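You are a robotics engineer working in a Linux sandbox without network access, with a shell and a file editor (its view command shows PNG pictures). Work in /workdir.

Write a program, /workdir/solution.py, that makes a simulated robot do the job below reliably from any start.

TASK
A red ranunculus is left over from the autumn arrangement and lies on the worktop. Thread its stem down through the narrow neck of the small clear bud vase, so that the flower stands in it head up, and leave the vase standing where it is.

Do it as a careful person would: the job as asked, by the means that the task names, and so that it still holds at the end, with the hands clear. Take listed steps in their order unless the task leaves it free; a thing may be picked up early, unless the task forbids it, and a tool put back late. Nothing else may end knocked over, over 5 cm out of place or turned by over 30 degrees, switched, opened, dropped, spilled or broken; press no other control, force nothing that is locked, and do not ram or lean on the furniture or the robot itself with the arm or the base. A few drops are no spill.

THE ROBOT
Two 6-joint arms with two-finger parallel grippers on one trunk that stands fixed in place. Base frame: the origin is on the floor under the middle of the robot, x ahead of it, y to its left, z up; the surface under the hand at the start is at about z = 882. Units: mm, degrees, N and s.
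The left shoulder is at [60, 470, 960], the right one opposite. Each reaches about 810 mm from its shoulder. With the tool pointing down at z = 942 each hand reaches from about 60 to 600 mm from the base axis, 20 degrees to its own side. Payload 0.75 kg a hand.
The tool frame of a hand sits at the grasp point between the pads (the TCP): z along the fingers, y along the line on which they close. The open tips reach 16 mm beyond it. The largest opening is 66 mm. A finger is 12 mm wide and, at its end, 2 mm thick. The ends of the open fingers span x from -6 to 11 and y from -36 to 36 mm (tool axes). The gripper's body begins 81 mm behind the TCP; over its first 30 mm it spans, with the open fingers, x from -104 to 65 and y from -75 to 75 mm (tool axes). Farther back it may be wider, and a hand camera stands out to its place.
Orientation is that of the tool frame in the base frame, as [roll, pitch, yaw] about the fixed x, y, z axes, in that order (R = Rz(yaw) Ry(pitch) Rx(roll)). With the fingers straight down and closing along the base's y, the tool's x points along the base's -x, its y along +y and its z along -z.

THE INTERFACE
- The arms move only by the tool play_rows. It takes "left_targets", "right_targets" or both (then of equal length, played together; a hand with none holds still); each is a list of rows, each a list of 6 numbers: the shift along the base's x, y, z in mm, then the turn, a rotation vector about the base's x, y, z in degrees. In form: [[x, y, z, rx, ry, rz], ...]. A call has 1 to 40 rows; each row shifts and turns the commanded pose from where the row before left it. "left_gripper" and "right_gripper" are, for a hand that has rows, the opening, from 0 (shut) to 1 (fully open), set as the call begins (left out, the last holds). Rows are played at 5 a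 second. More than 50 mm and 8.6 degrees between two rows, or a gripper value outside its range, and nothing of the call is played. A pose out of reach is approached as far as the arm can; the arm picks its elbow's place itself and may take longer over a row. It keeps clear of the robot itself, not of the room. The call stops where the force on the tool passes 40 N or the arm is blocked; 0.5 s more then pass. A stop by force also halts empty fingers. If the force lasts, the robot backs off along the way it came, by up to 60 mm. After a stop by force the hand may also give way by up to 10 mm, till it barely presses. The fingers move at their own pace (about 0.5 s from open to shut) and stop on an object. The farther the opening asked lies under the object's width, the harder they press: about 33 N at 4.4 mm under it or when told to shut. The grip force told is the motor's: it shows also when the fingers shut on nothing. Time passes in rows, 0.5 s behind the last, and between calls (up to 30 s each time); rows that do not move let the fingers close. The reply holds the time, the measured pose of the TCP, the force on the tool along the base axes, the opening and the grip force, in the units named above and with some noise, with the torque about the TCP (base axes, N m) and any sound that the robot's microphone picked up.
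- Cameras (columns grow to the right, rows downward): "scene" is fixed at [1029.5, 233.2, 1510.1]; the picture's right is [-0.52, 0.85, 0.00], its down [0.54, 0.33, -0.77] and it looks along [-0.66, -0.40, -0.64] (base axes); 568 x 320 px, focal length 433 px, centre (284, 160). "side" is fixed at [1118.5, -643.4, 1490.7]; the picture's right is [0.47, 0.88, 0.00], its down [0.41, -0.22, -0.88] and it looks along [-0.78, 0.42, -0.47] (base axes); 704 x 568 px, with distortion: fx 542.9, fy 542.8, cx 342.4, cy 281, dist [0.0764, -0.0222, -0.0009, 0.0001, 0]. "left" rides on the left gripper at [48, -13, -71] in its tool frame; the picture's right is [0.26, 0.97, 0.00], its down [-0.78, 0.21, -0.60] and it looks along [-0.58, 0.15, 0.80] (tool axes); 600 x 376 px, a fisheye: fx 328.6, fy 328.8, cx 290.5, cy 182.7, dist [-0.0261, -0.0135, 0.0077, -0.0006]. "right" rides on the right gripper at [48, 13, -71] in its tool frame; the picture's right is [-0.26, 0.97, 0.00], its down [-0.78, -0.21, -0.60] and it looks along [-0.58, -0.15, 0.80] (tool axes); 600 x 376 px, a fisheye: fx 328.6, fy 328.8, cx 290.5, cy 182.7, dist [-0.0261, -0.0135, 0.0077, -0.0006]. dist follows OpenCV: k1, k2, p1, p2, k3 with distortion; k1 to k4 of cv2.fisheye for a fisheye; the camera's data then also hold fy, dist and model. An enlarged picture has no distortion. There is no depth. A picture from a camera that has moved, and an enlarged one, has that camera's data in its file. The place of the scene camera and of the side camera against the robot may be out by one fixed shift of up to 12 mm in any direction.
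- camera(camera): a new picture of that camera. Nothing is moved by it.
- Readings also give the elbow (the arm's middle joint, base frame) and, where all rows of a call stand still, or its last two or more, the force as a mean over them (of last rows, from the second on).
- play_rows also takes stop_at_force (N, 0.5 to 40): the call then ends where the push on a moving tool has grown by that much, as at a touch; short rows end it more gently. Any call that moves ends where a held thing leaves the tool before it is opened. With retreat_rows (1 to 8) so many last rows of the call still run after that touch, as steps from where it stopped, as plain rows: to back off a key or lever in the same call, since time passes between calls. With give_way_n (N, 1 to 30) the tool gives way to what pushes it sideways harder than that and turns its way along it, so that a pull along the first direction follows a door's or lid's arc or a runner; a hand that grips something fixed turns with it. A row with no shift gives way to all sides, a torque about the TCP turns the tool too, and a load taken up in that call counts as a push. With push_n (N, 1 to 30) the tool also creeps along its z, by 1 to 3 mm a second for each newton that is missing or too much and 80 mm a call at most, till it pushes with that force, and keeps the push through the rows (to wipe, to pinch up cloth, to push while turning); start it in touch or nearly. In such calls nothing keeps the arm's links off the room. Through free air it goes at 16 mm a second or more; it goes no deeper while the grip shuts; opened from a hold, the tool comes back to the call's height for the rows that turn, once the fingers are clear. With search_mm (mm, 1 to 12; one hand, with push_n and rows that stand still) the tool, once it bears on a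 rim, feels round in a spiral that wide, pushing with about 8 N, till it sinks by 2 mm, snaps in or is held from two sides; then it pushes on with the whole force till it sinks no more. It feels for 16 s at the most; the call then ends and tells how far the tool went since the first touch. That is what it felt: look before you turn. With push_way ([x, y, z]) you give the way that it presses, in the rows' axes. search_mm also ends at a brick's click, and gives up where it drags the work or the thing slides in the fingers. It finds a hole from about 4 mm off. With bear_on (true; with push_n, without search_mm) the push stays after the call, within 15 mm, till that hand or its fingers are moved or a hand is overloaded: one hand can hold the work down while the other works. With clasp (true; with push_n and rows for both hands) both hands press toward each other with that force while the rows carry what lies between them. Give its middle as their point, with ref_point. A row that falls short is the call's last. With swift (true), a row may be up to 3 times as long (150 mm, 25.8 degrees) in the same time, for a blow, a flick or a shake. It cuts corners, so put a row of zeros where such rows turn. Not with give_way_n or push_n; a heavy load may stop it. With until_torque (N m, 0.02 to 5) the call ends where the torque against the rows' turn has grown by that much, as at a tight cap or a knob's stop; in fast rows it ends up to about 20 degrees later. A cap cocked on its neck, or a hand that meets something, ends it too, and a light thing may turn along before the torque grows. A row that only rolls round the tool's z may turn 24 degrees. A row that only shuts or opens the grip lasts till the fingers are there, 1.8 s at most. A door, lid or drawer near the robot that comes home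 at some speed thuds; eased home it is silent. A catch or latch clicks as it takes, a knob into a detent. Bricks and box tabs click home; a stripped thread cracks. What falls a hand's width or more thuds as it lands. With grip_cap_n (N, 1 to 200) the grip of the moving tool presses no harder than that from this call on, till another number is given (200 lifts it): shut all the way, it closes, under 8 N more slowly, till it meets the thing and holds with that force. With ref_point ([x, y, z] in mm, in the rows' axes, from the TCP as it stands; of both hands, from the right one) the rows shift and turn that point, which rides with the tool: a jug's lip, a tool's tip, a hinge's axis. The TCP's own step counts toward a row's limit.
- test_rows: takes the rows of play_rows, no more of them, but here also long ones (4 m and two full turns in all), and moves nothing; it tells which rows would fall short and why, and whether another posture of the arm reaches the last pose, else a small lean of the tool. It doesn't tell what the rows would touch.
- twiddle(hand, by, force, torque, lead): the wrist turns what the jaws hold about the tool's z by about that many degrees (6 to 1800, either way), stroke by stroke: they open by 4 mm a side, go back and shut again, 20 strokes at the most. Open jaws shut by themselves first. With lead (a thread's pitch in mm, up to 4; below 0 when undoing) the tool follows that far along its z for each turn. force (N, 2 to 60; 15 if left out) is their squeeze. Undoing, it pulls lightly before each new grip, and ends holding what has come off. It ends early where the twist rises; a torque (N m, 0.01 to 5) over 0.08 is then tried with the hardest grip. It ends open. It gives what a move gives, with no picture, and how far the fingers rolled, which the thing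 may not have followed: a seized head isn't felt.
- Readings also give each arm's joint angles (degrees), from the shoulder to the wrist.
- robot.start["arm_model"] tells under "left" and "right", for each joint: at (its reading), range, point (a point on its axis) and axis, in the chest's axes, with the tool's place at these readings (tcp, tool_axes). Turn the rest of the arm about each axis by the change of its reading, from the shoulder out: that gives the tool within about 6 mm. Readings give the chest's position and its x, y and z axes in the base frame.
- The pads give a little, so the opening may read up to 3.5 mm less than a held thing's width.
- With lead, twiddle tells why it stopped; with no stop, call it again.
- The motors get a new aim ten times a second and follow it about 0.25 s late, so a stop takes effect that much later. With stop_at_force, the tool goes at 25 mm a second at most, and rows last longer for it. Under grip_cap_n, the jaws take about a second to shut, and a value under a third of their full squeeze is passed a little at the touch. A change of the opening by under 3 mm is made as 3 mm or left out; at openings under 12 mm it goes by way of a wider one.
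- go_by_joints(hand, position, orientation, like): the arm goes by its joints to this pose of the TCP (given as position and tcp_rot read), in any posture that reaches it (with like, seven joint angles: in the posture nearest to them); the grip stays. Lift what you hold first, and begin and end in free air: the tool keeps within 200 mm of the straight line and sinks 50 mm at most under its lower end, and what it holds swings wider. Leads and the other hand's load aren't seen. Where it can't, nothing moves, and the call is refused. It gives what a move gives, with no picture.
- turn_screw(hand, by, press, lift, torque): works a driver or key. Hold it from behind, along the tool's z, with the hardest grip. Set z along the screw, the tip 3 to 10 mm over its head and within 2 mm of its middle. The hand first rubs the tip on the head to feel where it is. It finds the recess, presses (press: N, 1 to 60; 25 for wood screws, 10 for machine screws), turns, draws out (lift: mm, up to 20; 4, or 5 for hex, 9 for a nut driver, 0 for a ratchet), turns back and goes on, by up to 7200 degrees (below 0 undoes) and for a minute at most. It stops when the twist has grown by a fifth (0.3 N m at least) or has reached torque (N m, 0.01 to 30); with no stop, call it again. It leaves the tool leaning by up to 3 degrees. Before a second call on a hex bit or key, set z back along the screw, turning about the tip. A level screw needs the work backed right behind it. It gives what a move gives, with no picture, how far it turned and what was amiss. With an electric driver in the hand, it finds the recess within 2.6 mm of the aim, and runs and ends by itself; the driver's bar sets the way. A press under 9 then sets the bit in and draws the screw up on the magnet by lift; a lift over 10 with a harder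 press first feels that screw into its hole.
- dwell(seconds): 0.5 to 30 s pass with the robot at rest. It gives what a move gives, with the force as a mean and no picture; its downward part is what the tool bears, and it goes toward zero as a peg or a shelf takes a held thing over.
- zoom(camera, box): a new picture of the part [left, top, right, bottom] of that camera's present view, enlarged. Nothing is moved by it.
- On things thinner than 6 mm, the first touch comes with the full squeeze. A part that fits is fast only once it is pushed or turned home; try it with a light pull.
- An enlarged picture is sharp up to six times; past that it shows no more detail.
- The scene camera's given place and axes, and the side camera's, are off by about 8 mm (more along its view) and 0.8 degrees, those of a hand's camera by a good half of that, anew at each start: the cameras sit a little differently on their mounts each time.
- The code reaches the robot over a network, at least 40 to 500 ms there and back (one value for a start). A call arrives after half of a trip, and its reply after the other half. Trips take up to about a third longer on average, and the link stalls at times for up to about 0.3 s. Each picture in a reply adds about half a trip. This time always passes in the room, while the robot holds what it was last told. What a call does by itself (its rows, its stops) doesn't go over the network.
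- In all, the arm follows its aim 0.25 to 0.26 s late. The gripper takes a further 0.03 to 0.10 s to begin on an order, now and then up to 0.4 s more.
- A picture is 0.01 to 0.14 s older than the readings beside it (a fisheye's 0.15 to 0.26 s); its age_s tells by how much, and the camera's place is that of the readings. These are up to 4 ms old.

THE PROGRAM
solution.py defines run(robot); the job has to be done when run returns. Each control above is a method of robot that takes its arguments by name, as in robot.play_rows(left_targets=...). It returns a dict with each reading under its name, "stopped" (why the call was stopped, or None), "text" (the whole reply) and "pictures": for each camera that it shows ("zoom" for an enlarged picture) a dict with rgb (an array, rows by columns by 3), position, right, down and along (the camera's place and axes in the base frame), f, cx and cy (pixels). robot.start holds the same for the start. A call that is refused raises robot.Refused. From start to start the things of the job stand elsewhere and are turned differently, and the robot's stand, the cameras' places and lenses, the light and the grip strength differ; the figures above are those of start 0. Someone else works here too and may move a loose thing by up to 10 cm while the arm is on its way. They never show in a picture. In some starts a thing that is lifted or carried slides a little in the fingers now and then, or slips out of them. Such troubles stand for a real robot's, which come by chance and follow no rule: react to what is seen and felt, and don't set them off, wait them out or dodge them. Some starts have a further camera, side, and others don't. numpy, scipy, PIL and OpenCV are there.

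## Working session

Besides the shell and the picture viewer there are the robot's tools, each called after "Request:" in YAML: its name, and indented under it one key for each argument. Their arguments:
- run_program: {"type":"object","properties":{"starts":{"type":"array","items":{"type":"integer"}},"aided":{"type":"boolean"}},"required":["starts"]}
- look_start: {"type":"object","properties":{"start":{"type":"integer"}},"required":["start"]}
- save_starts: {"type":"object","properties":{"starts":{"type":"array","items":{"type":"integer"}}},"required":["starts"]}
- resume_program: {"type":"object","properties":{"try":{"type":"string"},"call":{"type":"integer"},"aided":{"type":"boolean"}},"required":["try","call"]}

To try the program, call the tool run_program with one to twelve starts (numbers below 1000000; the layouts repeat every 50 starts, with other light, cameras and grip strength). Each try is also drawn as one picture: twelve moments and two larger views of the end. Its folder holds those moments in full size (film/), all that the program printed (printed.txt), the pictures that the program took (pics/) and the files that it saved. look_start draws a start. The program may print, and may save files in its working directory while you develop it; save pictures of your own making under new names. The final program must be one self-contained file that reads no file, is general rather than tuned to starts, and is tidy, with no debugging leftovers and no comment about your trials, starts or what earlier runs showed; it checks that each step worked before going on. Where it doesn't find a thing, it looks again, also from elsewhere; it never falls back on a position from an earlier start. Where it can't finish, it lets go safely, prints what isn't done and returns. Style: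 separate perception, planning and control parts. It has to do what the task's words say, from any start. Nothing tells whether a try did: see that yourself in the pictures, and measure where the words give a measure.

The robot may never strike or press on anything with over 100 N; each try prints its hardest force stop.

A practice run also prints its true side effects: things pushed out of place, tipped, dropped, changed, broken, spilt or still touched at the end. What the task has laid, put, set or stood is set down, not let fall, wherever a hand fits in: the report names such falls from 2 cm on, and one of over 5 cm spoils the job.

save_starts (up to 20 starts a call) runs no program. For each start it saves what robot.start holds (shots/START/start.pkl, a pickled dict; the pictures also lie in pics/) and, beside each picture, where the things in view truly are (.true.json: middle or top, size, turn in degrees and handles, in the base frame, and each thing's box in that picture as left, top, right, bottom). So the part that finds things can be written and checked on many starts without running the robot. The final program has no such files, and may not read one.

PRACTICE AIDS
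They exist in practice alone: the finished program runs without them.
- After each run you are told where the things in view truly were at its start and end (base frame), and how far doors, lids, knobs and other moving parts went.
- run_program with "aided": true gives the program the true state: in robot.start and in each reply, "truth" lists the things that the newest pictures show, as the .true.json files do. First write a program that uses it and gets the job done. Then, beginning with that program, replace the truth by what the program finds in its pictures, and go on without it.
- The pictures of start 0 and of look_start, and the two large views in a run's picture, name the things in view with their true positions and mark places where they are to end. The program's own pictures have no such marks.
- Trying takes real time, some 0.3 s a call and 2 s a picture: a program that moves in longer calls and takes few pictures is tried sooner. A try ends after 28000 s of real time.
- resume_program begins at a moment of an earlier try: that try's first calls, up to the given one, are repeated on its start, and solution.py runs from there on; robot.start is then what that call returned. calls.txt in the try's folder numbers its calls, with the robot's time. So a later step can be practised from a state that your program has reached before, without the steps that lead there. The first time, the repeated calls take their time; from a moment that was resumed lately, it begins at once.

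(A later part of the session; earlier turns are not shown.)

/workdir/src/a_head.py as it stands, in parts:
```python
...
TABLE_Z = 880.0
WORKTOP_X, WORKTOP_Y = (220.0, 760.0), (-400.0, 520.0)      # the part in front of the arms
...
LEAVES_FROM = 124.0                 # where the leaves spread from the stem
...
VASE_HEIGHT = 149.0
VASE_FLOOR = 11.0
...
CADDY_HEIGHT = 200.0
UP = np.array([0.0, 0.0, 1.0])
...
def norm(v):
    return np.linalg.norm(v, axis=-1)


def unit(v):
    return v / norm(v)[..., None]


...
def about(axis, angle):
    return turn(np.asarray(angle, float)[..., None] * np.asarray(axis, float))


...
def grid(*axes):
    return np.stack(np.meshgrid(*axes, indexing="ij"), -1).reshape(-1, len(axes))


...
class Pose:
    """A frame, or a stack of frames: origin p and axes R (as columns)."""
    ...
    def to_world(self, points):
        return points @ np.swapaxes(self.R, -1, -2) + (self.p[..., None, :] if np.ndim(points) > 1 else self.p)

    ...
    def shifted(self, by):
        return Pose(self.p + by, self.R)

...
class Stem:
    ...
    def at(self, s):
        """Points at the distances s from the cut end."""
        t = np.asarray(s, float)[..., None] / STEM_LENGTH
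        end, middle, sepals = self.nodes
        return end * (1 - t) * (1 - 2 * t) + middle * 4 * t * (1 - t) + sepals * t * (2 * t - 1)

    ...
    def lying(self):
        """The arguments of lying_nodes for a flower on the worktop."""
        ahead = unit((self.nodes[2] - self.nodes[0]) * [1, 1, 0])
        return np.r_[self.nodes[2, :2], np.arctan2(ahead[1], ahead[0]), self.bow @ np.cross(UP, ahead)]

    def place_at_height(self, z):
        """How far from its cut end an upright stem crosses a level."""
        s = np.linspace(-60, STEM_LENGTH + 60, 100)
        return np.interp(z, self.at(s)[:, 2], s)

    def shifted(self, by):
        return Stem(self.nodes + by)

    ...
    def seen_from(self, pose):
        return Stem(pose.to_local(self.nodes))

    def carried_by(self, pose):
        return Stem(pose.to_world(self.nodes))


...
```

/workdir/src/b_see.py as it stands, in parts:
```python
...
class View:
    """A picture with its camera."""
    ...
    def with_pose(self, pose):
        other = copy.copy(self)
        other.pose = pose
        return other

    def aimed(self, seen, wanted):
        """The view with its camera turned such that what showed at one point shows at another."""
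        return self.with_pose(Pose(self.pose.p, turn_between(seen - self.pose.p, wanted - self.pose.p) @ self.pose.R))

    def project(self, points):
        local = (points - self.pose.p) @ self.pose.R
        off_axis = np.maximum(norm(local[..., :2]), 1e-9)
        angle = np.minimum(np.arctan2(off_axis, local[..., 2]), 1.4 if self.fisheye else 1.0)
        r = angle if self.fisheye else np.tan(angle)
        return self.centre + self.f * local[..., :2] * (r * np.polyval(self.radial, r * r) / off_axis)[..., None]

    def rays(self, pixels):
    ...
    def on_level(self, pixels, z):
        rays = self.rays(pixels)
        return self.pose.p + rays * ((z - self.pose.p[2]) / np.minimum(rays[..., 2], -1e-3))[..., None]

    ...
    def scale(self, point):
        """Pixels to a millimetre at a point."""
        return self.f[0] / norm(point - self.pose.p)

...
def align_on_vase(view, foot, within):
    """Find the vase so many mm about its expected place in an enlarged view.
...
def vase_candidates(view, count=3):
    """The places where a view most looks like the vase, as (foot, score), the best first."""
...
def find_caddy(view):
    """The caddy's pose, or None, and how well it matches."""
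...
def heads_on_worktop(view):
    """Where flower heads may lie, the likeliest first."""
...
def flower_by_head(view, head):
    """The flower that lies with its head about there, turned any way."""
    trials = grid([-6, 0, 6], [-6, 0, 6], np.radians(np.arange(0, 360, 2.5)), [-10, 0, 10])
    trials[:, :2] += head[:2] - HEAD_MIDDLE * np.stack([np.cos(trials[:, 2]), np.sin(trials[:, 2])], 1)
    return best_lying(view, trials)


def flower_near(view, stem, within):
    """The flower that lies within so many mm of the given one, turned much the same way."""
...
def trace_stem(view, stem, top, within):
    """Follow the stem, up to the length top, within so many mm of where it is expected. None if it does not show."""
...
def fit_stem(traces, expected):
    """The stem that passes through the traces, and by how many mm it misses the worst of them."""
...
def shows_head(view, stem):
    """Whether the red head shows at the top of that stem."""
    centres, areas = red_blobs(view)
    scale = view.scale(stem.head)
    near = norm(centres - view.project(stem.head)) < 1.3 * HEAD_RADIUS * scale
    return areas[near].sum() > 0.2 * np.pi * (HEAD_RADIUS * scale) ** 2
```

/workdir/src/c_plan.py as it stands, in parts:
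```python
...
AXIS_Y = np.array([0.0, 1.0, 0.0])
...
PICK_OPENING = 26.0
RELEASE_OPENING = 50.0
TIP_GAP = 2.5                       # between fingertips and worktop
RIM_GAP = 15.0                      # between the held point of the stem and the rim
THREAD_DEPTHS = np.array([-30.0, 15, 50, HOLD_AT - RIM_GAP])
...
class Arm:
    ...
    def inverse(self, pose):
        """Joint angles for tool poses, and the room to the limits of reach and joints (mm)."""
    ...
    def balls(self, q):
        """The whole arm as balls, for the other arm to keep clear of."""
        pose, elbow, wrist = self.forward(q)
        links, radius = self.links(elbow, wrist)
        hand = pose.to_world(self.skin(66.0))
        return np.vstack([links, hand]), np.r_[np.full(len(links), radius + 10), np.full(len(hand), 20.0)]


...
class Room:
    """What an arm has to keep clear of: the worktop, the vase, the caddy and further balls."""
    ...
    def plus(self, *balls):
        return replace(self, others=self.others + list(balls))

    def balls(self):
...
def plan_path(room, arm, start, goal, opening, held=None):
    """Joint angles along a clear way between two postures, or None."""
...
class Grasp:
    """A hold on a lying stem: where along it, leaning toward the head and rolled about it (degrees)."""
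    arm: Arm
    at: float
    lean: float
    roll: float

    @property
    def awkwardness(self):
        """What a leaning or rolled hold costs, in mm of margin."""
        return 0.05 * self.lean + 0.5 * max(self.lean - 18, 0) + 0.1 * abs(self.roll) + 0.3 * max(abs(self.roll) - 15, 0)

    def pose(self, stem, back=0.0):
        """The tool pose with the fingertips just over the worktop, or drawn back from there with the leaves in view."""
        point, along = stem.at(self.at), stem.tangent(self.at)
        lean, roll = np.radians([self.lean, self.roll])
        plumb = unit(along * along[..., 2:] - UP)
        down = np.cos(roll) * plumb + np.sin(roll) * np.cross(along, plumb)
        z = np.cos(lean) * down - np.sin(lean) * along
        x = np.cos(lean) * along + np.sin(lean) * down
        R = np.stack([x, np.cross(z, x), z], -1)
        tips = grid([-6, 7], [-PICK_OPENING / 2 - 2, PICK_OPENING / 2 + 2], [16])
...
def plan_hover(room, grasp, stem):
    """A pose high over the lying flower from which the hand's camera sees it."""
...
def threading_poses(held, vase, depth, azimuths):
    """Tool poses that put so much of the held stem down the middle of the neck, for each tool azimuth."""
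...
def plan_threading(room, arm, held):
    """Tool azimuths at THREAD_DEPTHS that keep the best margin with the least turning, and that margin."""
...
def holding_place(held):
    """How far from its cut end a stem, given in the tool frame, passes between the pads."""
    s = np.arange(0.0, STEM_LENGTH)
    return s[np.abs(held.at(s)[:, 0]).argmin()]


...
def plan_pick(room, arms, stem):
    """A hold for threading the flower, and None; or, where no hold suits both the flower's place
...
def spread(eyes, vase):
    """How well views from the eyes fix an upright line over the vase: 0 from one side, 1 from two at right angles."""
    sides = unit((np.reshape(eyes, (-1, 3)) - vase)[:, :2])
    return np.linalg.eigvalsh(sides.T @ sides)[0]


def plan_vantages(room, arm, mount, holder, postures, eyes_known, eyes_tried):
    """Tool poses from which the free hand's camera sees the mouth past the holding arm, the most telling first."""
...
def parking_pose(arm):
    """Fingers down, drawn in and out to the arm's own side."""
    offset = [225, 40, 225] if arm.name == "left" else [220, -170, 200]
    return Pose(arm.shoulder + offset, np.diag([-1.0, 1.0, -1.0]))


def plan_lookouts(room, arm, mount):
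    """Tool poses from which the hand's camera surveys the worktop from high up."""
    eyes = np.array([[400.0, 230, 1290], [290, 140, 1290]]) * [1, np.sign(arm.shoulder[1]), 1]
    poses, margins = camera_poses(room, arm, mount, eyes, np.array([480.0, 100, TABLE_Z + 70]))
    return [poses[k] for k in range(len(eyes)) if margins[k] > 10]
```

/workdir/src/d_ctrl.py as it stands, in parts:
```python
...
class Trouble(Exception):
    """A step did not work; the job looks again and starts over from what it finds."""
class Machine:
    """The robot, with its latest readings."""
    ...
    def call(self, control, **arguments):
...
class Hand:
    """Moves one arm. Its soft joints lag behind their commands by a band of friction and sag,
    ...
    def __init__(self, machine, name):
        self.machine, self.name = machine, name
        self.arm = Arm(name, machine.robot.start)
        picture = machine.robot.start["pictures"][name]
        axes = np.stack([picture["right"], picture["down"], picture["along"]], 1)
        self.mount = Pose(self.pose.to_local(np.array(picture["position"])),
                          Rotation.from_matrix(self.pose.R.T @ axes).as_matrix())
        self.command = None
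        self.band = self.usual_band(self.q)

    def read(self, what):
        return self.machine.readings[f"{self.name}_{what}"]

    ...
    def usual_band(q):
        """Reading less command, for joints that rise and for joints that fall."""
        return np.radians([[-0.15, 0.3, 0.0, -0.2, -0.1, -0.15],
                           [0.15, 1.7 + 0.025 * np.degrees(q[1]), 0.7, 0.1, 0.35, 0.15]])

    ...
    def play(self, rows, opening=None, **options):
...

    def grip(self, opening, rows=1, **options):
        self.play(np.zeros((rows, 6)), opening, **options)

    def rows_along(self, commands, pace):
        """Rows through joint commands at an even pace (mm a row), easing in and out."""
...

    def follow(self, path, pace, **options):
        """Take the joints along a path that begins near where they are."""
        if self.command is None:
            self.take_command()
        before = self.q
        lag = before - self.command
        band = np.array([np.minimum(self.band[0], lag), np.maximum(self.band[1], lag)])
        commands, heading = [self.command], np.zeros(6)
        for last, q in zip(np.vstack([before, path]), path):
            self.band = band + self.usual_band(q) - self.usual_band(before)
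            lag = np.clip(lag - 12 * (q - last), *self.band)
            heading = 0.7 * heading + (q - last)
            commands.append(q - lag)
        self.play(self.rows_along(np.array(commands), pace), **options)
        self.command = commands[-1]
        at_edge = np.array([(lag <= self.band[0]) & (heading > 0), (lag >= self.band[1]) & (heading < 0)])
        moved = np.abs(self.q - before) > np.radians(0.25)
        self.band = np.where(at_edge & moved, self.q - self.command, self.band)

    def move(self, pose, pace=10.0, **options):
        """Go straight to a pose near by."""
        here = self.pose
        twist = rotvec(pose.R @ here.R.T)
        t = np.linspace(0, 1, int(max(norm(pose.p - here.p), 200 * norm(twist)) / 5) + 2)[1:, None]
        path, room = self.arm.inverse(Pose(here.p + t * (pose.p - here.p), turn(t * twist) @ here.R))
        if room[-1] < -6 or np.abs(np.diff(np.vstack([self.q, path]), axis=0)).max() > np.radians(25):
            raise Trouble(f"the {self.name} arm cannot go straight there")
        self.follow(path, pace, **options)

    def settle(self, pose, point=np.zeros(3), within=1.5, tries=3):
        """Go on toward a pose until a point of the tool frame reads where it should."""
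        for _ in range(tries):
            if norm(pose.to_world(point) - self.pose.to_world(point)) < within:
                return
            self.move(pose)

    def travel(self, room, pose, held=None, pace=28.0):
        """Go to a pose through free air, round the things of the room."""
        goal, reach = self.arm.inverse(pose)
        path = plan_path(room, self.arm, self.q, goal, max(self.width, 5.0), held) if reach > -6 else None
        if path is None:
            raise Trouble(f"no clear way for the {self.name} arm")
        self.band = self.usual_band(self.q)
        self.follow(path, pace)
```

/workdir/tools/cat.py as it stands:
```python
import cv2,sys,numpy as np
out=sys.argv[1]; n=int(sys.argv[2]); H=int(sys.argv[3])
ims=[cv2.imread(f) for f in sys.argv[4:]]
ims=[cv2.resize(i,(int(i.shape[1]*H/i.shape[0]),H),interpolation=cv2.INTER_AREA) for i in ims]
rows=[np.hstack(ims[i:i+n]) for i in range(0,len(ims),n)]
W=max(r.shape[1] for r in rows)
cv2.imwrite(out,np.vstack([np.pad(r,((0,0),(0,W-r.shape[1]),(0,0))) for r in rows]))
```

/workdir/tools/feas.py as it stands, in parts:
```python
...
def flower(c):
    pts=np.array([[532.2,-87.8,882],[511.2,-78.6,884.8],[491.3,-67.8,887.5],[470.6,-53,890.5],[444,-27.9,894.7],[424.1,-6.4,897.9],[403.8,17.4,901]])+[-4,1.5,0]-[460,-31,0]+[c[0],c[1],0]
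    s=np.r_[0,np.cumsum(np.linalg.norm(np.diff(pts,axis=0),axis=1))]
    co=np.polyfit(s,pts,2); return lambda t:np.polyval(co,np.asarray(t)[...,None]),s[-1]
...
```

```bash
cd /workdir; cat >> src/b_see.py <<'E'


# ----- what is known -----

class Chart:
    """Where flower, vase and caddy are. Each camera sees all of them off by much the same shift
    along the worktop, which the things that it shares with the other cameras tell."""

    def __init__(self):
        self.things = {}
        self.shifts = {}

    @property
    def room(self):
        known = "vase" in self.things and "caddy" in self.things
        return Room(self.vase, self.things.get("caddy"), floor=TABLE_Z if known else TABLE_Z + CADDY_HEIGHT)

    @property
    def vase(self):
        return self.things["vase"].p if "vase" in self.things else None

    def enter(self, camera, seen, fresh):
        """Take in what a camera sees (camera None: a hand's), but for the things just seen by a better one."""
        shift = self.shifts.get(camera)
        if shift is None:
            shared = [self.things[name].p - seen[name].p for name in seen if name in fresh]
            shift = np.mean(shared, axis=0) * [1, 1, 0] if shared else np.zeros(3)
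            if camera and (shared or not self.things and seen):
                self.shifts[camera] = shift
        self.things.update({name: thing.shifted(shift) for name, thing in seen.items() if name not in fresh})

    def shift(self, by):
        """Move the whole chart, to make it agree with where a hand has found itself."""
        by = by * [1, 1, 0]
        self.things = {name: thing.shifted(by) for name, thing in self.things.items()}
        self.shifts = {camera: shift + by for camera, shift in self.shifts.items()}
E
python - <<'E'
p='src/a_head.py'; s=open(p).read()
s=s.replace('''    @property
    def bow(self):''','''    @property
    def p(self):
        """The point that stands for the flower's place."""
        return self.at(LEAVES_FROM)

    @property
    def bow(self):''')
open(p,'w').write(s)
p='src/d_ctrl.py'; s=open(p).read()
s=s.replace('''    def grip(self, opening''','''    @property
    def holds(self):
        """Whether the shut fingers have something between them."""
        return self.shut and self.width > 1.5

    def grip(self, opening''')
s=s.replace('''        self.play(np.zeros((rows, 6)), opening, **options)
''','''        self.shut = opening == 0
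        self.play(np.zeros((rows, 6)), opening, **options)

    def draw_back(self, by):
        """Shift the hand from wherever it has stopped."""
        count = int(norm(by) / 8) + 1
        self.command = None
        self.play(np.tile(np.r_[by / count, 0, 0, 0], (count, 1)))
''')
s=s.replace("        self.command = None\n        self.band = self.usual_band(self.q)\n\n    def read","        self.command = None\n        self.shut = False\n        self.band = self.usual_band(self.q)\n\n    def read")
s+='''

class Eyes:
    """Takes pictures with the fixed cameras and those on the hands."""

    def __init__(self, machine, hands):
        self.machine, self.hands = machine, hands
        self.lenses = {name: View(picture) for name, picture in machine.robot.start["pictures"].items()}
        middle = np.r_[np.mean(WORKTOP_X), np.mean(WORKTOP_Y), TABLE_Z]
        self.fixed = sorted(set(self.lenses) - set(hands),
                            key=lambda name: norm(self.place(name) - middle) ** 2 / (self.place(name)[2] - TABLE_Z))

    def lens(self, camera):
        """The camera as it stands now, without a new picture."""
        if camera not in self.hands:
            return self.lenses[camera]
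        pose, mount = self.hands[camera].pose, self.hands[camera].mount
        return self.lenses[camera].with_pose(Pose(pose.to_world(mount.p), pose.R @ mount.R))

    def place(self, camera):
        return self.lens(camera).pose.p

    def look(self, camera):
        return View(self.machine.call("camera", camera=camera)["pictures"][camera], camera in self.hands)

    def zoom(self, camera, points, margin):
        """An enlarged view of the points and so many mm round them, or None if they lie outside the picture."""
        lens = self.lens(camera)
        pixels, reach = lens.project(points), margin * lens.scale(points)[:, None]
        low, high = np.maximum((pixels - reach).min(0), 0), np.minimum((pixels + reach).max(0), lens.size)
        if (high - low).min() < 20:
            return None
        reply = self.machine.call("zoom", camera=camera, box=np.r_[low, high].round().astype(int).tolist())
        return View(reply["pictures"]["zoom"], camera in self.hands)

    def scan(self, camera, wanted):
        """Those of the wanted things that a camera shows on the worktop."""
        corners = grid(WORKTOP_X, WORKTOP_Y, [TABLE_Z, TABLE_Z + CADDY_HEIGHT])
        view = self.look(camera) if camera in self.hands else self.zoom(camera, corners, 0)
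        finders = {"flower": self.scan_flower, "vase": self.scan_vase, "caddy": self.scan_caddy}
        seen = {name: finders[name](camera, view) for name in wanted}
        return {name: thing for name, thing in seen.items() if thing is not None}

    def scan_flower(self, camera, view):
        for head in heads_on_worktop(view)[:2]:
            stem, clearness = flower_by_head(view, head)
            if clearness < 0.5:
                stem, clearness = flower_by_head(self.zoom(camera, head[None], 190) or view, head)
            print(f"  {camera} flower {clearness:.2f} {stem.lying.round(1)}")  # DBG
            if clearness > 0.35:
                return stem
        return None

    def scan_vase(self, camera, view):
        for foot, score in vase_candidates(view):
            first = score  # DBG
            if 0.22 < score < 0.55:
                close = self.zoom(camera, foot + np.outer([0, VASE_HEIGHT], UP), 70) or view
                aligned, score, rim = align_on_vase(close, foot, 24)
                foot = close.on_level(aligned.project(foot), TABLE_Z)
                print(f"  {camera} vase? {first:.2f} {score:.2f} rim {rim:.2f} {foot.round()}")  # DBG
                score *= rim > 0.4
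            if score > 0.45:
                print(f"  {camera} vase {score:.2f} {foot.round()}")  # DBG
                return Pose(foot, np.eye(3))
        return None

    def scan_caddy(self, camera, view):
        caddy, score = find_caddy(view)
        print(f"  {camera} caddy {score:.2f} {caddy.p.round()}")  # DBG
        return caddy if score > 0.29 else None
'''
open(p,'w').write(s)
E
cat > src/e_job.py <<'E'


# ======================================================================================
# The job
# ======================================================================================

THINGS = ("flower", "vase", "caddy")


class Gauge:
    """Measures an upright stem against the vase, with the fixed cameras and the free hand's."""

    def __init__(self, job, holder, postures):
        self.job, self.holder, self.postures = job, holder, postures
        self.watcher = job.other(holder)
        self.offsets = {}                   # per camera: where the mouth shows, less where the chart has it
        self.views = []

    def trace(self, camera, expected, top):
        eyes, chart = self.job.eyes, self.job.chart
        mouth = chart.vase + VASE_HEIGHT * UP
        offset = self.offsets.get(camera, -chart.shifts.get(camera, np.zeros(3)))
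        within = 30 if camera in self.offsets else 60
        view = eyes.zoom(camera, np.array([chart.vase, mouth, expected.at(top)]) + offset, within + 25)
        if view is None:
            return None
        aligned, whole, rim = align_on_vase(view.aimed(mouth + offset, mouth), chart.vase, within)
        trace = None
        if whole > 0.3 and rim > 0.3:
            self.offsets[camera] = view.pose.p + view.rays(aligned.project(mouth)) * norm(mouth - view.pose.p) - mouth
            self.views.append(aligned)
            trace = trace_stem(aligned, expected, top, 45)
        print(f"  {camera} {whole:.2f} {rim:.2f} {trace and len(trace.pixels)}", end="")  # DBG
        return trace

    def move_watcher(self, eyes_known, eyes_tried):
        vantages = plan_vantages(self.job.chart.room, self.watcher.arm, self.watcher.mount, self.holder.arm,
                                 [self.holder.q] + self.postures, eyes_known, eyes_tried)
        if self.job.go_to_any(self.watcher, vantages[:5]):
            self.offsets.pop(self.watcher.name, None)
            self.watcher.grip(66.0, 2)
            return True
        return False

    def measure(self, expected, top):
        """The stem as it is now, from its cut end up to the length top."""
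        self.views, tried = [], []
        name = self.watcher.name
        cameras = self.job.eyes.fixed + [name] * (name in self.offsets)
        traces = [self.trace(camera, expected, top) for camera in cameras]
        if name in cameras:
            tried.append(self.job.eyes.place(name))
        for moves in range(4):
            traces = [trace for trace in traces if trace]
            places = [trace.view.pose.p for trace in traces]
            if spread(places, self.job.chart.vase) > (0.14 if tried else 0.6):
                stem, miss = fit_stem(traces, expected)
                traces = [trace_stem(trace.view, stem, top, 8) or trace for trace in traces]
                stem, miss = fit_stem(traces, stem)
                print(f" miss {miss:.1f} spread {spread(places, self.job.chart.vase):.2f}", end="")  # DBG
                if miss < 2.5:
                    return stem
                traces = traces[-1:]
                places = places[-1:]
            if moves == 3 or not self.move_watcher(places, tried):
                break
            tried.append(self.job.eyes.place(name))
            traces.append(self.trace(name, expected, top))
        raise Trouble("the cameras do not show stem and vase well enough")


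def off_middle(stem, vase):
    """How far the stem lies from the middle of the neck, or its end from there while it is still outside."""
    heights = np.linspace(VASE_HEIGHT - 60, VASE_HEIGHT, 5) + TABLE_Z
    return norm((stem.at(np.maximum(stem.place_at_height(heights), 0)) - vase)[:, :2]).max()


class Job:
    def __init__(self, robot):
        self.machine = Machine(robot)
        self.hands = {name: Hand(self.machine, name) for name in ("left", "right")}
        self.eyes = Eyes(self.machine, self.hands)
        self.chart = Chart()

    def other(self, hand):
        return self.hands["left" if hand.name == "right" else "right"]

    def room_for(self, hand):
        other = self.other(hand)
        return self.chart.room.plus(other.arm.balls(other.q))

    def go_to_any(self, hand, poses):
        room = self.room_for(hand)
        for pose in poses:
            if hand.way_to(room, pose) is not None:
                hand.travel(room, pose)
                return True
        return False

    def park(self, *hands):
        for hand in sorted(hands, key=lambda h: h.way_to(self.room_for(h), parking_pose(h.arm)) is None):
            if norm(hand.pose.p - parking_pose(hand.arm).p) > 20:
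                hand.travel(self.room_for(hand), parking_pose(hand.arm))

    # ----- looking -----

    def survey(self, wanted):
        """Look for things with the fixed cameras; returns the names of those seen."""
        fresh = set()
        for camera in self.eyes.fixed:
            if camera not in self.chart.shifts or not fresh.issuperset(wanted):
                seen = self.eyes.scan(camera, wanted)
                self.chart.enter(camera, seen, fresh)
                fresh.update(seen)
        return fresh

    def search(self, hands, wanted):
        """Survey, and look from above with the given hands for what the fixed cameras do not show."""
        fresh = self.survey(wanted)
        for hand in hands:
            for pose in plan_lookouts(self.room_for(hand), hand.arm, hand.mount):
                if not fresh.issuperset(wanted) and self.go_to_any(hand, [pose]):
                    seen = self.eyes.scan(hand.name, wanted)
                    self.chart.enter(None, seen, fresh)
                    fresh.update(seen)
            self.park(hand)
        return fresh

    def flower_under(self, hand, within, sag=0.0):
        view = self.eyes.look(hand.name)
        stem, clearness = flower_near(view.with_pose(view.pose.shifted(-sag * UP)), self.chart.things["flower"], within)
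        print(f"  under {clearness:.2f} {(stem.p - self.chart.things['flower'].p).round(1)} {stem.lying.round(1)}")  # DBG
        if clearness < 0.3:
            raise Trouble("the flower is not where it was")
        return stem

    # ----- picking -----

    def approach(self, hand, grasp):
        """Bring the open fingers close over the flower, and the chart in line with what their camera sees."""
        hand.grip(66.0)
        hand.travel(self.room_for(hand), plan_hover(self.room_for(hand), grasp, self.chart.things["flower"]))
        before = dict(self.chart.things)
        fresh = self.survey(THINGS)
        if any(norm(self.chart.things[name].p - thing.p) > 20 for name, thing in before.items()):
            raise Trouble("something has been moved")
        for within in (72, 36, 24, 24):
            stem = self.flower_under(hand, within)
            error = stem.p - self.chart.things["flower"].p
            if "flower" in fresh or norm(error) < 35:
                self.chart.shift(error)
            self.chart.things["flower"] = stem
            if within < 72 and norm(error) < 12:
                return
            if grasp.margin(self.room_for(hand), stem) < -5:
                raise Trouble("the flower is harder to reach than it seemed")
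            hand.move(grasp.pose(stem, 55), 14)
        raise Trouble("the flower does not show steadily")

    def feel_worktop(self, hand, pose):
        """Go on along the fingers from a pose till their tips lie lightly on the worktop.
        Returns how much higher the hand reads there than it should."""
        along = pose.R[:, 2] / -pose.R[2, 2]
        hand.move(pose.shifted(-6 * along), 8)
        hand.settle(pose.shifted(-6 * along), within=2.0, tries=1)
        for _ in range(7):
            before = hand.pose
            hand.move(before.shifted(5 * along), 4, keep_band=True)
            print(f"  feel {hand.pose.p[2] - pose.p[2]:.1f}", end="")  # DBG
            if before.p[2] - hand.pose.p[2] < 2.0:
                break
        print()  # DBG
        return hand.pose.p[2] - pose.p[2] + TIP_GAP

    def pick(self, hand, grasp):
        """Take the flower. Returns it in the tool frame, and the tool's pose when it was taken."""
        self.approach(hand, grasp)
        hand.grip(PICK_OPENING, 2)
        sag = self.feel_worktop(hand, grasp.pose(self.chart.things["flower"]))
        stem = self.flower_under(hand, 18, sag)
        pose = grasp.pose(stem).shifted(sag * UP)
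        hand.move(pose, 5)
        hand.settle(pose)
        hand.grip(0, 6, grip_cap_n=20)
        print(f"  sag {sag:.1f} width {hand.width} at {(hand.pose.p - pose.p).round(1)}")  # DBG
        if not hand.holds or hand.width > 9:
            hand.grip(PICK_OPENING, 3)
            raise Trouble("the fingers have not got the bare stem")
        taken = hand.pose
        held = stem.shifted(sag * UP).seen_from(taken)
        return held.shifted(-held.at(holding_place(held))[1] * AXIS_Y), taken

    def lift(self, hand, by):
        hand.move(hand.pose.shifted(by * UP), 10)
        if not hand.holds:
            raise Trouble("the flower has slipped out")

    def lay_down(self, hand, held, pose):
        hand.travel(self.room_for(hand), pose.shifted(30 * UP), held, 16)
        hand.move(pose, 6)
        hand.settle(pose)
        hand.grip(PICK_OPENING, 3)
        hand.move(pose.shifted(-50 * pose.R[:, 2]))

    # ----- threading -----

    def sight(self, gauge, hand, held):
        """Measure the held stem and shift the chart so that it passes between the pads.
        Returns it in the tool frame."""
        if not hand.holds:
            raise Trouble("the flower has slipped out")
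        pose, place = hand.pose, holding_place(held)
        stem = gauge.measure(held.carried_by(pose), min(place - 12, LEAVES_FROM - 12))
        pads = pose.to_world(held.at(place) * [0, 0, 1])
        shift = (pads - stem.at(stem.place_at_height(pads[2]))) * [1, 1, 0]
        self.chart.shift(shift)
        held = stem.shifted(shift).seen_from(pose)
        print(f"\n  shift {shift.round(1)} end {(stem.nodes[0] + shift - self.chart.vase - VASE_HEIGHT * UP).round(1)} off {off_middle(stem.shifted(shift), self.chart.vase):.1f} hold {holding_place(held)} bow {norm(stem.bow):.1f}")  # DBG
        return held

    def thread(self, hand, held):
        """Stand the held flower over the vase and feed it down the neck. Returns the gauge used."""
        azimuths, _ = plan_threading(self.chart.room, hand.arm, held)

        def pose_at(depth):
            return threading_poses(held, self.chart.vase, depth, np.interp(depth, THREAD_DEPTHS, azimuths))

        def state():
            stem = held.carried_by(hand.pose)
            return TABLE_Z + VASE_HEIGHT - stem.nodes[0, 2], off_middle(stem, self.chart.vase)

        def go(depth, pace):
            hand.move(pose_at(depth), pace)
            hand.settle(pose_at(depth), held.at(max(depth - 20, 0)))

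        hand.travel(self.room_for(hand), pose_at(THREAD_DEPTHS[0]), held, 20)
        gauge = Gauge(self, hand, [hand.arm.inverse(pose_at(THREAD_DEPTHS[-1]))[0]])
        held = self.sight(gauge, hand, held)
        azimuths, margin = plan_threading(self.room_for(hand), hand.arm, held)
        print(f"  threading {margin:.0f} {np.degrees(azimuths).round()}")  # DBG
        for _ in range(6):
            depth, off = state()
            if off < 3.0 and depth > -16:
                break
            go(-9 if off < 12 else -22, 8)
            held = self.sight(gauge, hand, held)
        else:
            raise Trouble("the stem does not come to rest over the mouth")
        for depth in (THREAD_DEPTHS[1], THREAD_DEPTHS[2], np.inf):
            go(min(depth, holding_place(held) - RIM_GAP), 5)
            held = self.sight(gauge, hand, held)
            if state()[1] > 9:
                raise Trouble("the stem is not in the neck")
            if state()[1] > 3.5:
                go(state()[0], 4)
        return gauge, held.carried_by(hand.pose)

    def release(self, hand):
        """Open by degrees, so that the flower sinks on its leaves between the fingers, and draw back."""
        for opening in np.r_[np.arange(8.0, 33, 4), 40, RELEASE_OPENING]:
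            hand.grip(opening, 2)
            if RELEASE_PICS: self.eyes.zoom(self.eyes.fixed[0], self.chart.vase[None] + 170 * UP - self.chart.shifts[self.eyes.fixed[0]], 70)  # DBG
        back = -unit(hand.pose.R[:, 2] * [1, 1, 0])
        hand.move(hand.pose.shifted(55 * back + 15 * UP), 8)

    def stands(self, gauge, last):
        """Whether the flower stands in the vase, head up."""
        expected = last.shifted((TABLE_Z + VASE_FLOOR + 5 - last.nodes[0, 2]) * UP)
        stem = gauge.measure(expected, LEAVES_FROM - 8)
        print(f"\n  final end {(stem.nodes[0] - self.chart.vase).round(1)} off {off_middle(stem, self.chart.vase):.1f} head {[shows_head(view, stem) for view in gauge.views]}")  # DBG
        return (off_middle(stem, self.chart.vase) < 9 and stem.nodes[0, 2] < TABLE_Z + 70
                and any(shows_head(view, stem) for view in gauge.views))

    def attempt(self):
        self.park(*self.hands.values())
        fresh = self.search([self.hands["right"], self.hands["left"]], THINGS)
        if not fresh.issuperset(("flower", "vase")):
            raise Trouble("flower or vase not found")
        stem = self.chart.things["flower"]
        grasp, place = plan_pick(self.chart.room, [hand.arm for hand in self.hands.values()], stem)
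        if grasp is None:
            raise Trouble("neither hand can take the flower")
        print(f"plan {grasp.arm.name} {grasp.at} {grasp.lean} {grasp.roll} {place and (place.lying - stem.lying).round(1)}")  # DBG
        hand = self.hands[grasp.arm.name]
        held, taken = self.pick(hand, grasp)
        self.lift(hand, 40)
        if place is not None:
            R = about(UP, place.lying[2] - stem.lying[2])
            here = self.chart.things["flower"].p
            self.lay_down(hand, held, Pose(here + (place.p - stem.p) + R @ (taken.p - here), R @ taken.R))
            return False
        self.survey(("vase", "caddy"))
        gauge, last = self.thread(hand, held)
        self.release(hand)
        self.park(hand)
        done = self.stands(gauge, last)
        self.park(*self.hands.values())
        print("done", done)
        return True


RELEASE_PICS = True  # DBG


def run(robot):
    job = Job(robot)
    for _ in range(3):
        try:
            if job.attempt():
                return
        except Trouble as trouble:
            print("TROUBLE", trouble)
            if "moved" not in str(trouble):
                return
E
python - <<'E'
p='src/d_ctrl.py'; s=open(p).read()
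a=s.index("    def travel(self"); b=s.index("\n\nclass Eyes")
s=s[:a]+'''    def way_to(self, room, pose, held=None):
        goal, reach = self.arm.inverse(pose)
        return plan_path(room, self.arm, self.q, goal, max(self.width, 5.0), held) if reach > -6 else None

    def travel(self, room, pose, held=None, pace=28.0):
        """Go to a pose through free air, round the things of the room."""
        path = self.way_to(room, pose, held)
        if path is None:
            raise Trouble(f"no clear way for the {self.name} arm")
        self.band = self.usual_band(self.q)
        self.follow(path, pace)
'''+s[b:]
s=s.replace("def follow(self, path, pace, **options):","def follow(self, path, pace, keep_band=False, **options):")
open(p,'w').write(s)
E
cat > tools/build.sh <<'E'
#!/bin/bash
cd /workdir; cat src/a_head.py src/b_see.py src/c_plan.py src/d_ctrl.py src/e_job.py > solution.py
[ "$1" = final ] && sed -i '/# DBG$/d' solution.py
python -m py_compile solution.py && wc -l solution.py
E
chmod +x tools/build.sh; tools/build.sh
```

```text
1573 solution.py
```

```bash
cd /workdir; python - <<'E'
p='src/d_ctrl.py'; s=open(p).read()
s=s.replace("def follow(self, path, pace, keep_band=False, **options):","def follow(self, path, pace):")
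s=s.replace("self.play(self.rows_along(np.array(commands), pace), **options)","self.play(self.rows_along(np.array(commands), pace))")
s=s.replace("def move(self, pose, pace=10.0, **options):","def move(self, pose, pace=10.0):").replace("self.follow(path, pace, **options)","self.follow(path, pace)")
s=s.replace('''    def way_to(self''','''    def feel(self, step, count):
        """Go on in small steps until the hand lies lightly on something, and ease off the push."""
        band = self.band
        for _ in range(count):
            before = self.pose
            self.move(before.shifted(step), 4)
            print(f"  feel {(self.pose.p - before.p).round(1)}", end="")  # DBG
            if (self.pose.p - before.p)[2] / step[2] < 0.4:
                break
        self.band, eased = band, self.q - np.clip(self.q - self.command, *band)
        self.play(self.rows_along(np.array([self.command, eased]), 6))
        self.command = eased

    def way_to(self''')
open(p,'w').write(s)
p='src/e_job.py'; s=open(p).read()
a=s.index("        for _ in range(7):\n            before = hand.pose"); b=s.index("        return hand.pose.p[2] - pose.p[2] + TIP_GAP")
s=s[:a]+"        hand.feel(5 * along, 7)\n"+s[b:]
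open(p,'w').write(s)
E
tools/build.sh
```

```text
1580 solution.py
```

Request:
run_program:
  starts: [24,5]

```text
start 24: the program ran to its end; ended at 98 s after 72 calls; force stops 0; side effects: none; picture: runs/010_start24/film.png
truly, at the start (base frame, mm): ranunculus middle [460.0, 19.0, 893.0], turned 115.0 degrees; bud vase top [391.0, 166.0, 892.0], turned -168.0 degrees; food waste caddy handle middle [386.0, 350.0, 1033.0], turned to -94.0 degrees (shut -94.0, open 94.0); food waste caddy lid middle [481.0, 350.0, 1075.0], turned to -0.0 degrees (shut 0.0, open 108.0); bud vase middle [391.0, 166.0, 955.0], turned -168.0 degrees; food waste caddy middle [480.0, 350.0, 974.0], turned 90.0 degrees
truly, at the end (base frame, mm): ranunculus middle [385.0, 162.0, 998.0], turned -63.0 degrees; bud vase top [391.0, 166.0, 892.0], turned -167.0 degrees; food waste caddy handle middle [386.0, 350.0, 1033.0], turned to -94.0 degrees (shut -94.0, open 94.0); food waste caddy lid middle [481.0, 350.0, 1075.0], turned to -0.0 degrees (shut 0.0, open 108.0); food waste caddy middle [480.0, 350.0, 974.0], turned 90.0 degrees; bud vase middle [391.0, 166.0, 955.0], turned -167.0 degrees
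truly, parts that move: food waste caddy handle turns from -94 (shut) to 94 (open) degrees: -94 at the start, -94 to -94 on the way, -94 at the end; food waste caddy lid turns from 0 (shut) to 108 (open) degrees: -0 at the start, -0 to -0 on the way, -0 at the end; leaf mist bottle trigger turns from 0 (shut) to 20 (open) degrees: -0 at the start, -0 to -0 on the way, -0 at the end
  side flower 0.90 [408.2  53.3   2.5  11.5]
  side vase 0.67 [389. 157. 880.]
  side caddy 0.51 [480. 344. 880.]
  scene flower 0.54 [416.9  62.5   2.5  13.8]
  scene vase? 0.51 0.76 rim 0.82 [397. 163. 880.]
  scene vase 0.76 [397. 163. 880.]
  scene caddy 0.46 [486. 346. 880.]
plan left 105.0 18 0 None
  side flower 0.92 [408.3  53.4   2.5  11.5]
  side vase 0.66 [389. 157. 880.]
  side caddy 0.50 [480. 344. 880.]
  under 0.86 [ 5.9 18.2  0. ] [415.   72.6   2.5  13.7]
  under 0.82 [-0.9 -2.7  0. ] [415.1  71.3   2.5  16. ]
  feel [ 0.3 -1.5 -5.1]  feel [ 1.1 -0.7 -3. ]  feel [ 0.2  0.  -0.1]  under 0.67 [-0.6 -5.   0. ] [412.7  64.4   2.5  13.8]
  sag -0.6 width 2.8 at [-0.3 -0.5  0.2]
  side vase 0.66 [389. 157. 880.]
  side caddy 0.50 [480. 344. 880.]
  side 0.78 0.75 84  scene 0.64 0.76 88 miss 0.1 spread 0.64
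  shift [-3.2 -2.1 -0. ] end [-16.9  -6.2  23. ] off 18.0 hold 113.0 bow 14.0
  threading 52 [30. 30. 30. 30.]
  side 0.80 0.76 96  scene 0.69 0.81 92 miss 0.1 spread 0.63
  shift [-0.2  0.4 -0. ] end [-1.4  0.1 23.4] off 1.4 hold 112.0 bow 14.5
  side 0.80 0.77 97  scene 0.69 0.78 93 miss 0.1 spread 0.63
  shift [ 0.1 -0.3 -0. ] end [-0.9  0.7  8.2] off 1.2 hold 113.0 bow 14.8
  side 0.79 0.68 94  scene 0.70 0.72 92 miss 0.2 spread 0.63
  shift [ 0.4 -0.2 -0. ] end [  0.1   0.3 -15.2] off 0.4 hold 112.0 bow 15.1
  side 0.80 0.70 94  scene 0.72 0.74 92 miss 0.2 spread 0.63
  shift [ 0.2 -1.4 -0. ] end [ -0.9  -0.1 -50.9] off 1.8 hold 112.0 bow 14.7
  side 0.78 0.45 86  scene 0.70 0.49 93 miss 0.1 spread 0.63
  shift [ 3.4 -1.  -0. ] end [  2.4  -8.2 -95.5] off 3.0 hold 112.0 bow 15.0
  side 0.83 0.69 91  scene 0.66 0.43 102 miss 0.2 spread 0.64
  final end [-13.1  -7.9  24.6] off 4.4 head [np.True_, np.True_]
done True

start 5: the program ran to its end; ended at 47 s after 25 calls; force stops 0; side effects: none; picture: runs/010_start5/film.png
truly, at the start (base frame, mm): ranunculus middle [460.0, -31.0, 893.0], turned 115.0 degrees; bud vase top [438.0, 122.0, 892.0], turned -59.0 degrees; food waste caddy handle middle [386.0, 300.0, 1033.0], turned to -94.0 degrees (shut -94.0, open 94.0); bud vase middle [438.0, 122.0, 955.0], turned -59.0 degrees; food waste caddy lid middle [481.0, 300.0, 1075.0], turned to -0.0 degrees (shut 0.0, open 108.0); food waste caddy middle [480.0, 300.0, 974.0], turned 90.0 degrees
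truly, at the end (base frame, mm): ranunculus middle [459.0, -30.0, 892.0], turned 71.0 degrees; bud vase top [438.0, 122.0, 892.0], turned -59.0 degrees; bud vase middle [438.0, 122.0, 955.0], turned -59.0 degrees; food waste caddy handle middle [386.0, 300.0, 1033.0], turned to -94.0 degrees (shut -94.0, open 94.0); food waste caddy lid middle [481.0, 300.0, 1075.0], turned to -0.0 degrees (shut 0.0, open 108.0); food waste caddy middle [480.0, 300.0, 974.0], turned 90.0 degrees; leaf mist bottle middle [870.0, 0.0, 992.0], turned 110.0 degrees
truly, parts that move: food waste caddy handle turns from -94 (shut) to 94 (open) degrees: -94 at the start, -94 to -94 on the way, -94 at the end; food waste caddy lid turns from 0 (shut) to 108 (open) degrees: -0 at the start, -0 to -0 on the way, -0 at the end
  scene flower 0.90 [394.3  15.4   2.5  12.3]
  scene vase 0.62 [420. 125. 880.]
  scene caddy 0.42 [463. 302. 880.]
  side flower 0.96 [409.9  19.2   2.4  14.5]
  side vase 0.72 [436. 128. 880.]
  side caddy 0.55 [478. 309. 880.]
plan right 105.0 0 -15 None
  scene flower 0.88 [389.9  13.5   2.5   9.2]
  scene vase 0.61 [420. 125. 880.]
  scene caddy 0.42 [463. 302. 880.]
  under 0.82 [14.1 -5.6  0. ] [405.4   9.7   2.5  12.2]
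  under 0.85 [ 2.2 -0.3  0. ] [410.6  12.4   2.4  16. ]
  feel [ 0.9  0.7 -6.5]  feel [ 0.9  1.3 -2.1]  feel [ 1.4  1.1 -0.4]  under 0.86 [ 1.  -1.1  0. ] [411.6  11.4   2.4  16.4]
  sag 0.5 width 0.4 at [ 0.8 -1.1  2.9]
TROUBLE the fingers have not got the bare stem
```

View /workdir/runs/010_start24/film.png

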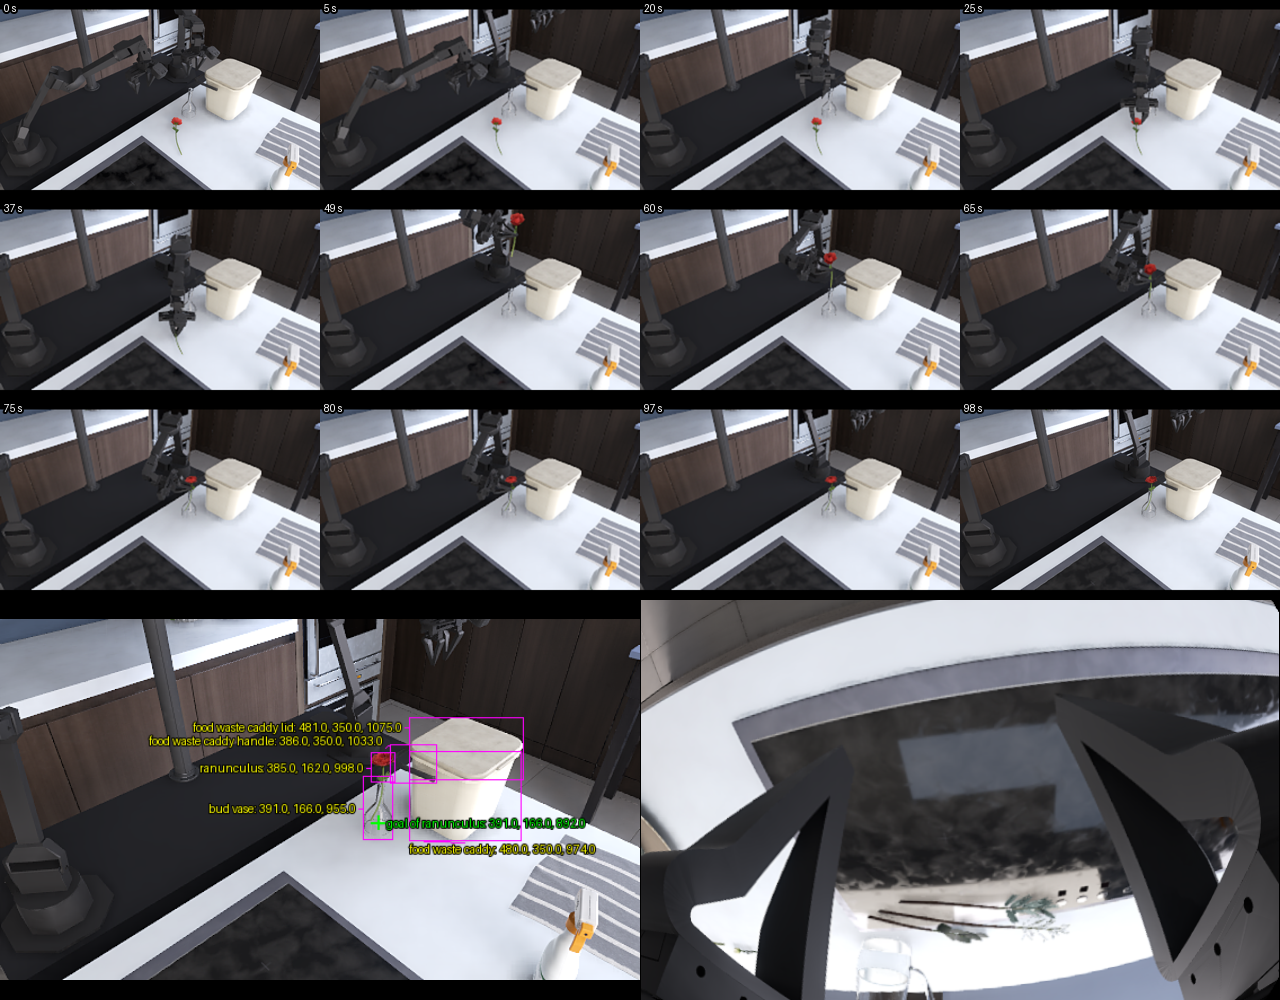

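```bash
cd /workdir; ls runs/010_start24/pics/*.png runs/010_start5/pics/*.png | xargs -n1 basename | tr '\n' ' '; python tools/cat.py view/a.png 5 320 $(ls runs/010_start24/pics/*zoom.png | tail -11 | head -10); python tools/cat.py view/b.png 3 376 $(ls runs/010_start24/pics/*left.png | tail -3) $(ls runs/010_start5/pics/*right.png | tail -3)
```

```text
000_left.png 000_right.png 000_scene.png 000_side.png 007_zoom.png 008_zoom.png 009_zoom.png 013_zoom.png 014_left.png 016_left.png 025_left.png 031_zoom.png 035_zoom.png 036_zoom.png 042_zoom.png 043_zoom.png 046_zoom.png 047_zoom.png 049_zoom.png 050_zoom.png 052_zoom.png 053_zoom.png 060_zoom.png 061_zoom.png 063_zoom.png 066_zoom.png 068_zoom.png 070_zoom.png 073_zoom.png 075_zoom.png 077_zoom.png 079_zoom.png 082_zoom.png 086_zoom.png 087_zoom.png 000_left.png 000_right.png 000_scene.png 000_side.png 007_zoom.png 008_zoom.png 009_zoom.png 013_zoom.png 014_zoom.png 015_right.png 018_right.png 026_right.png 
```

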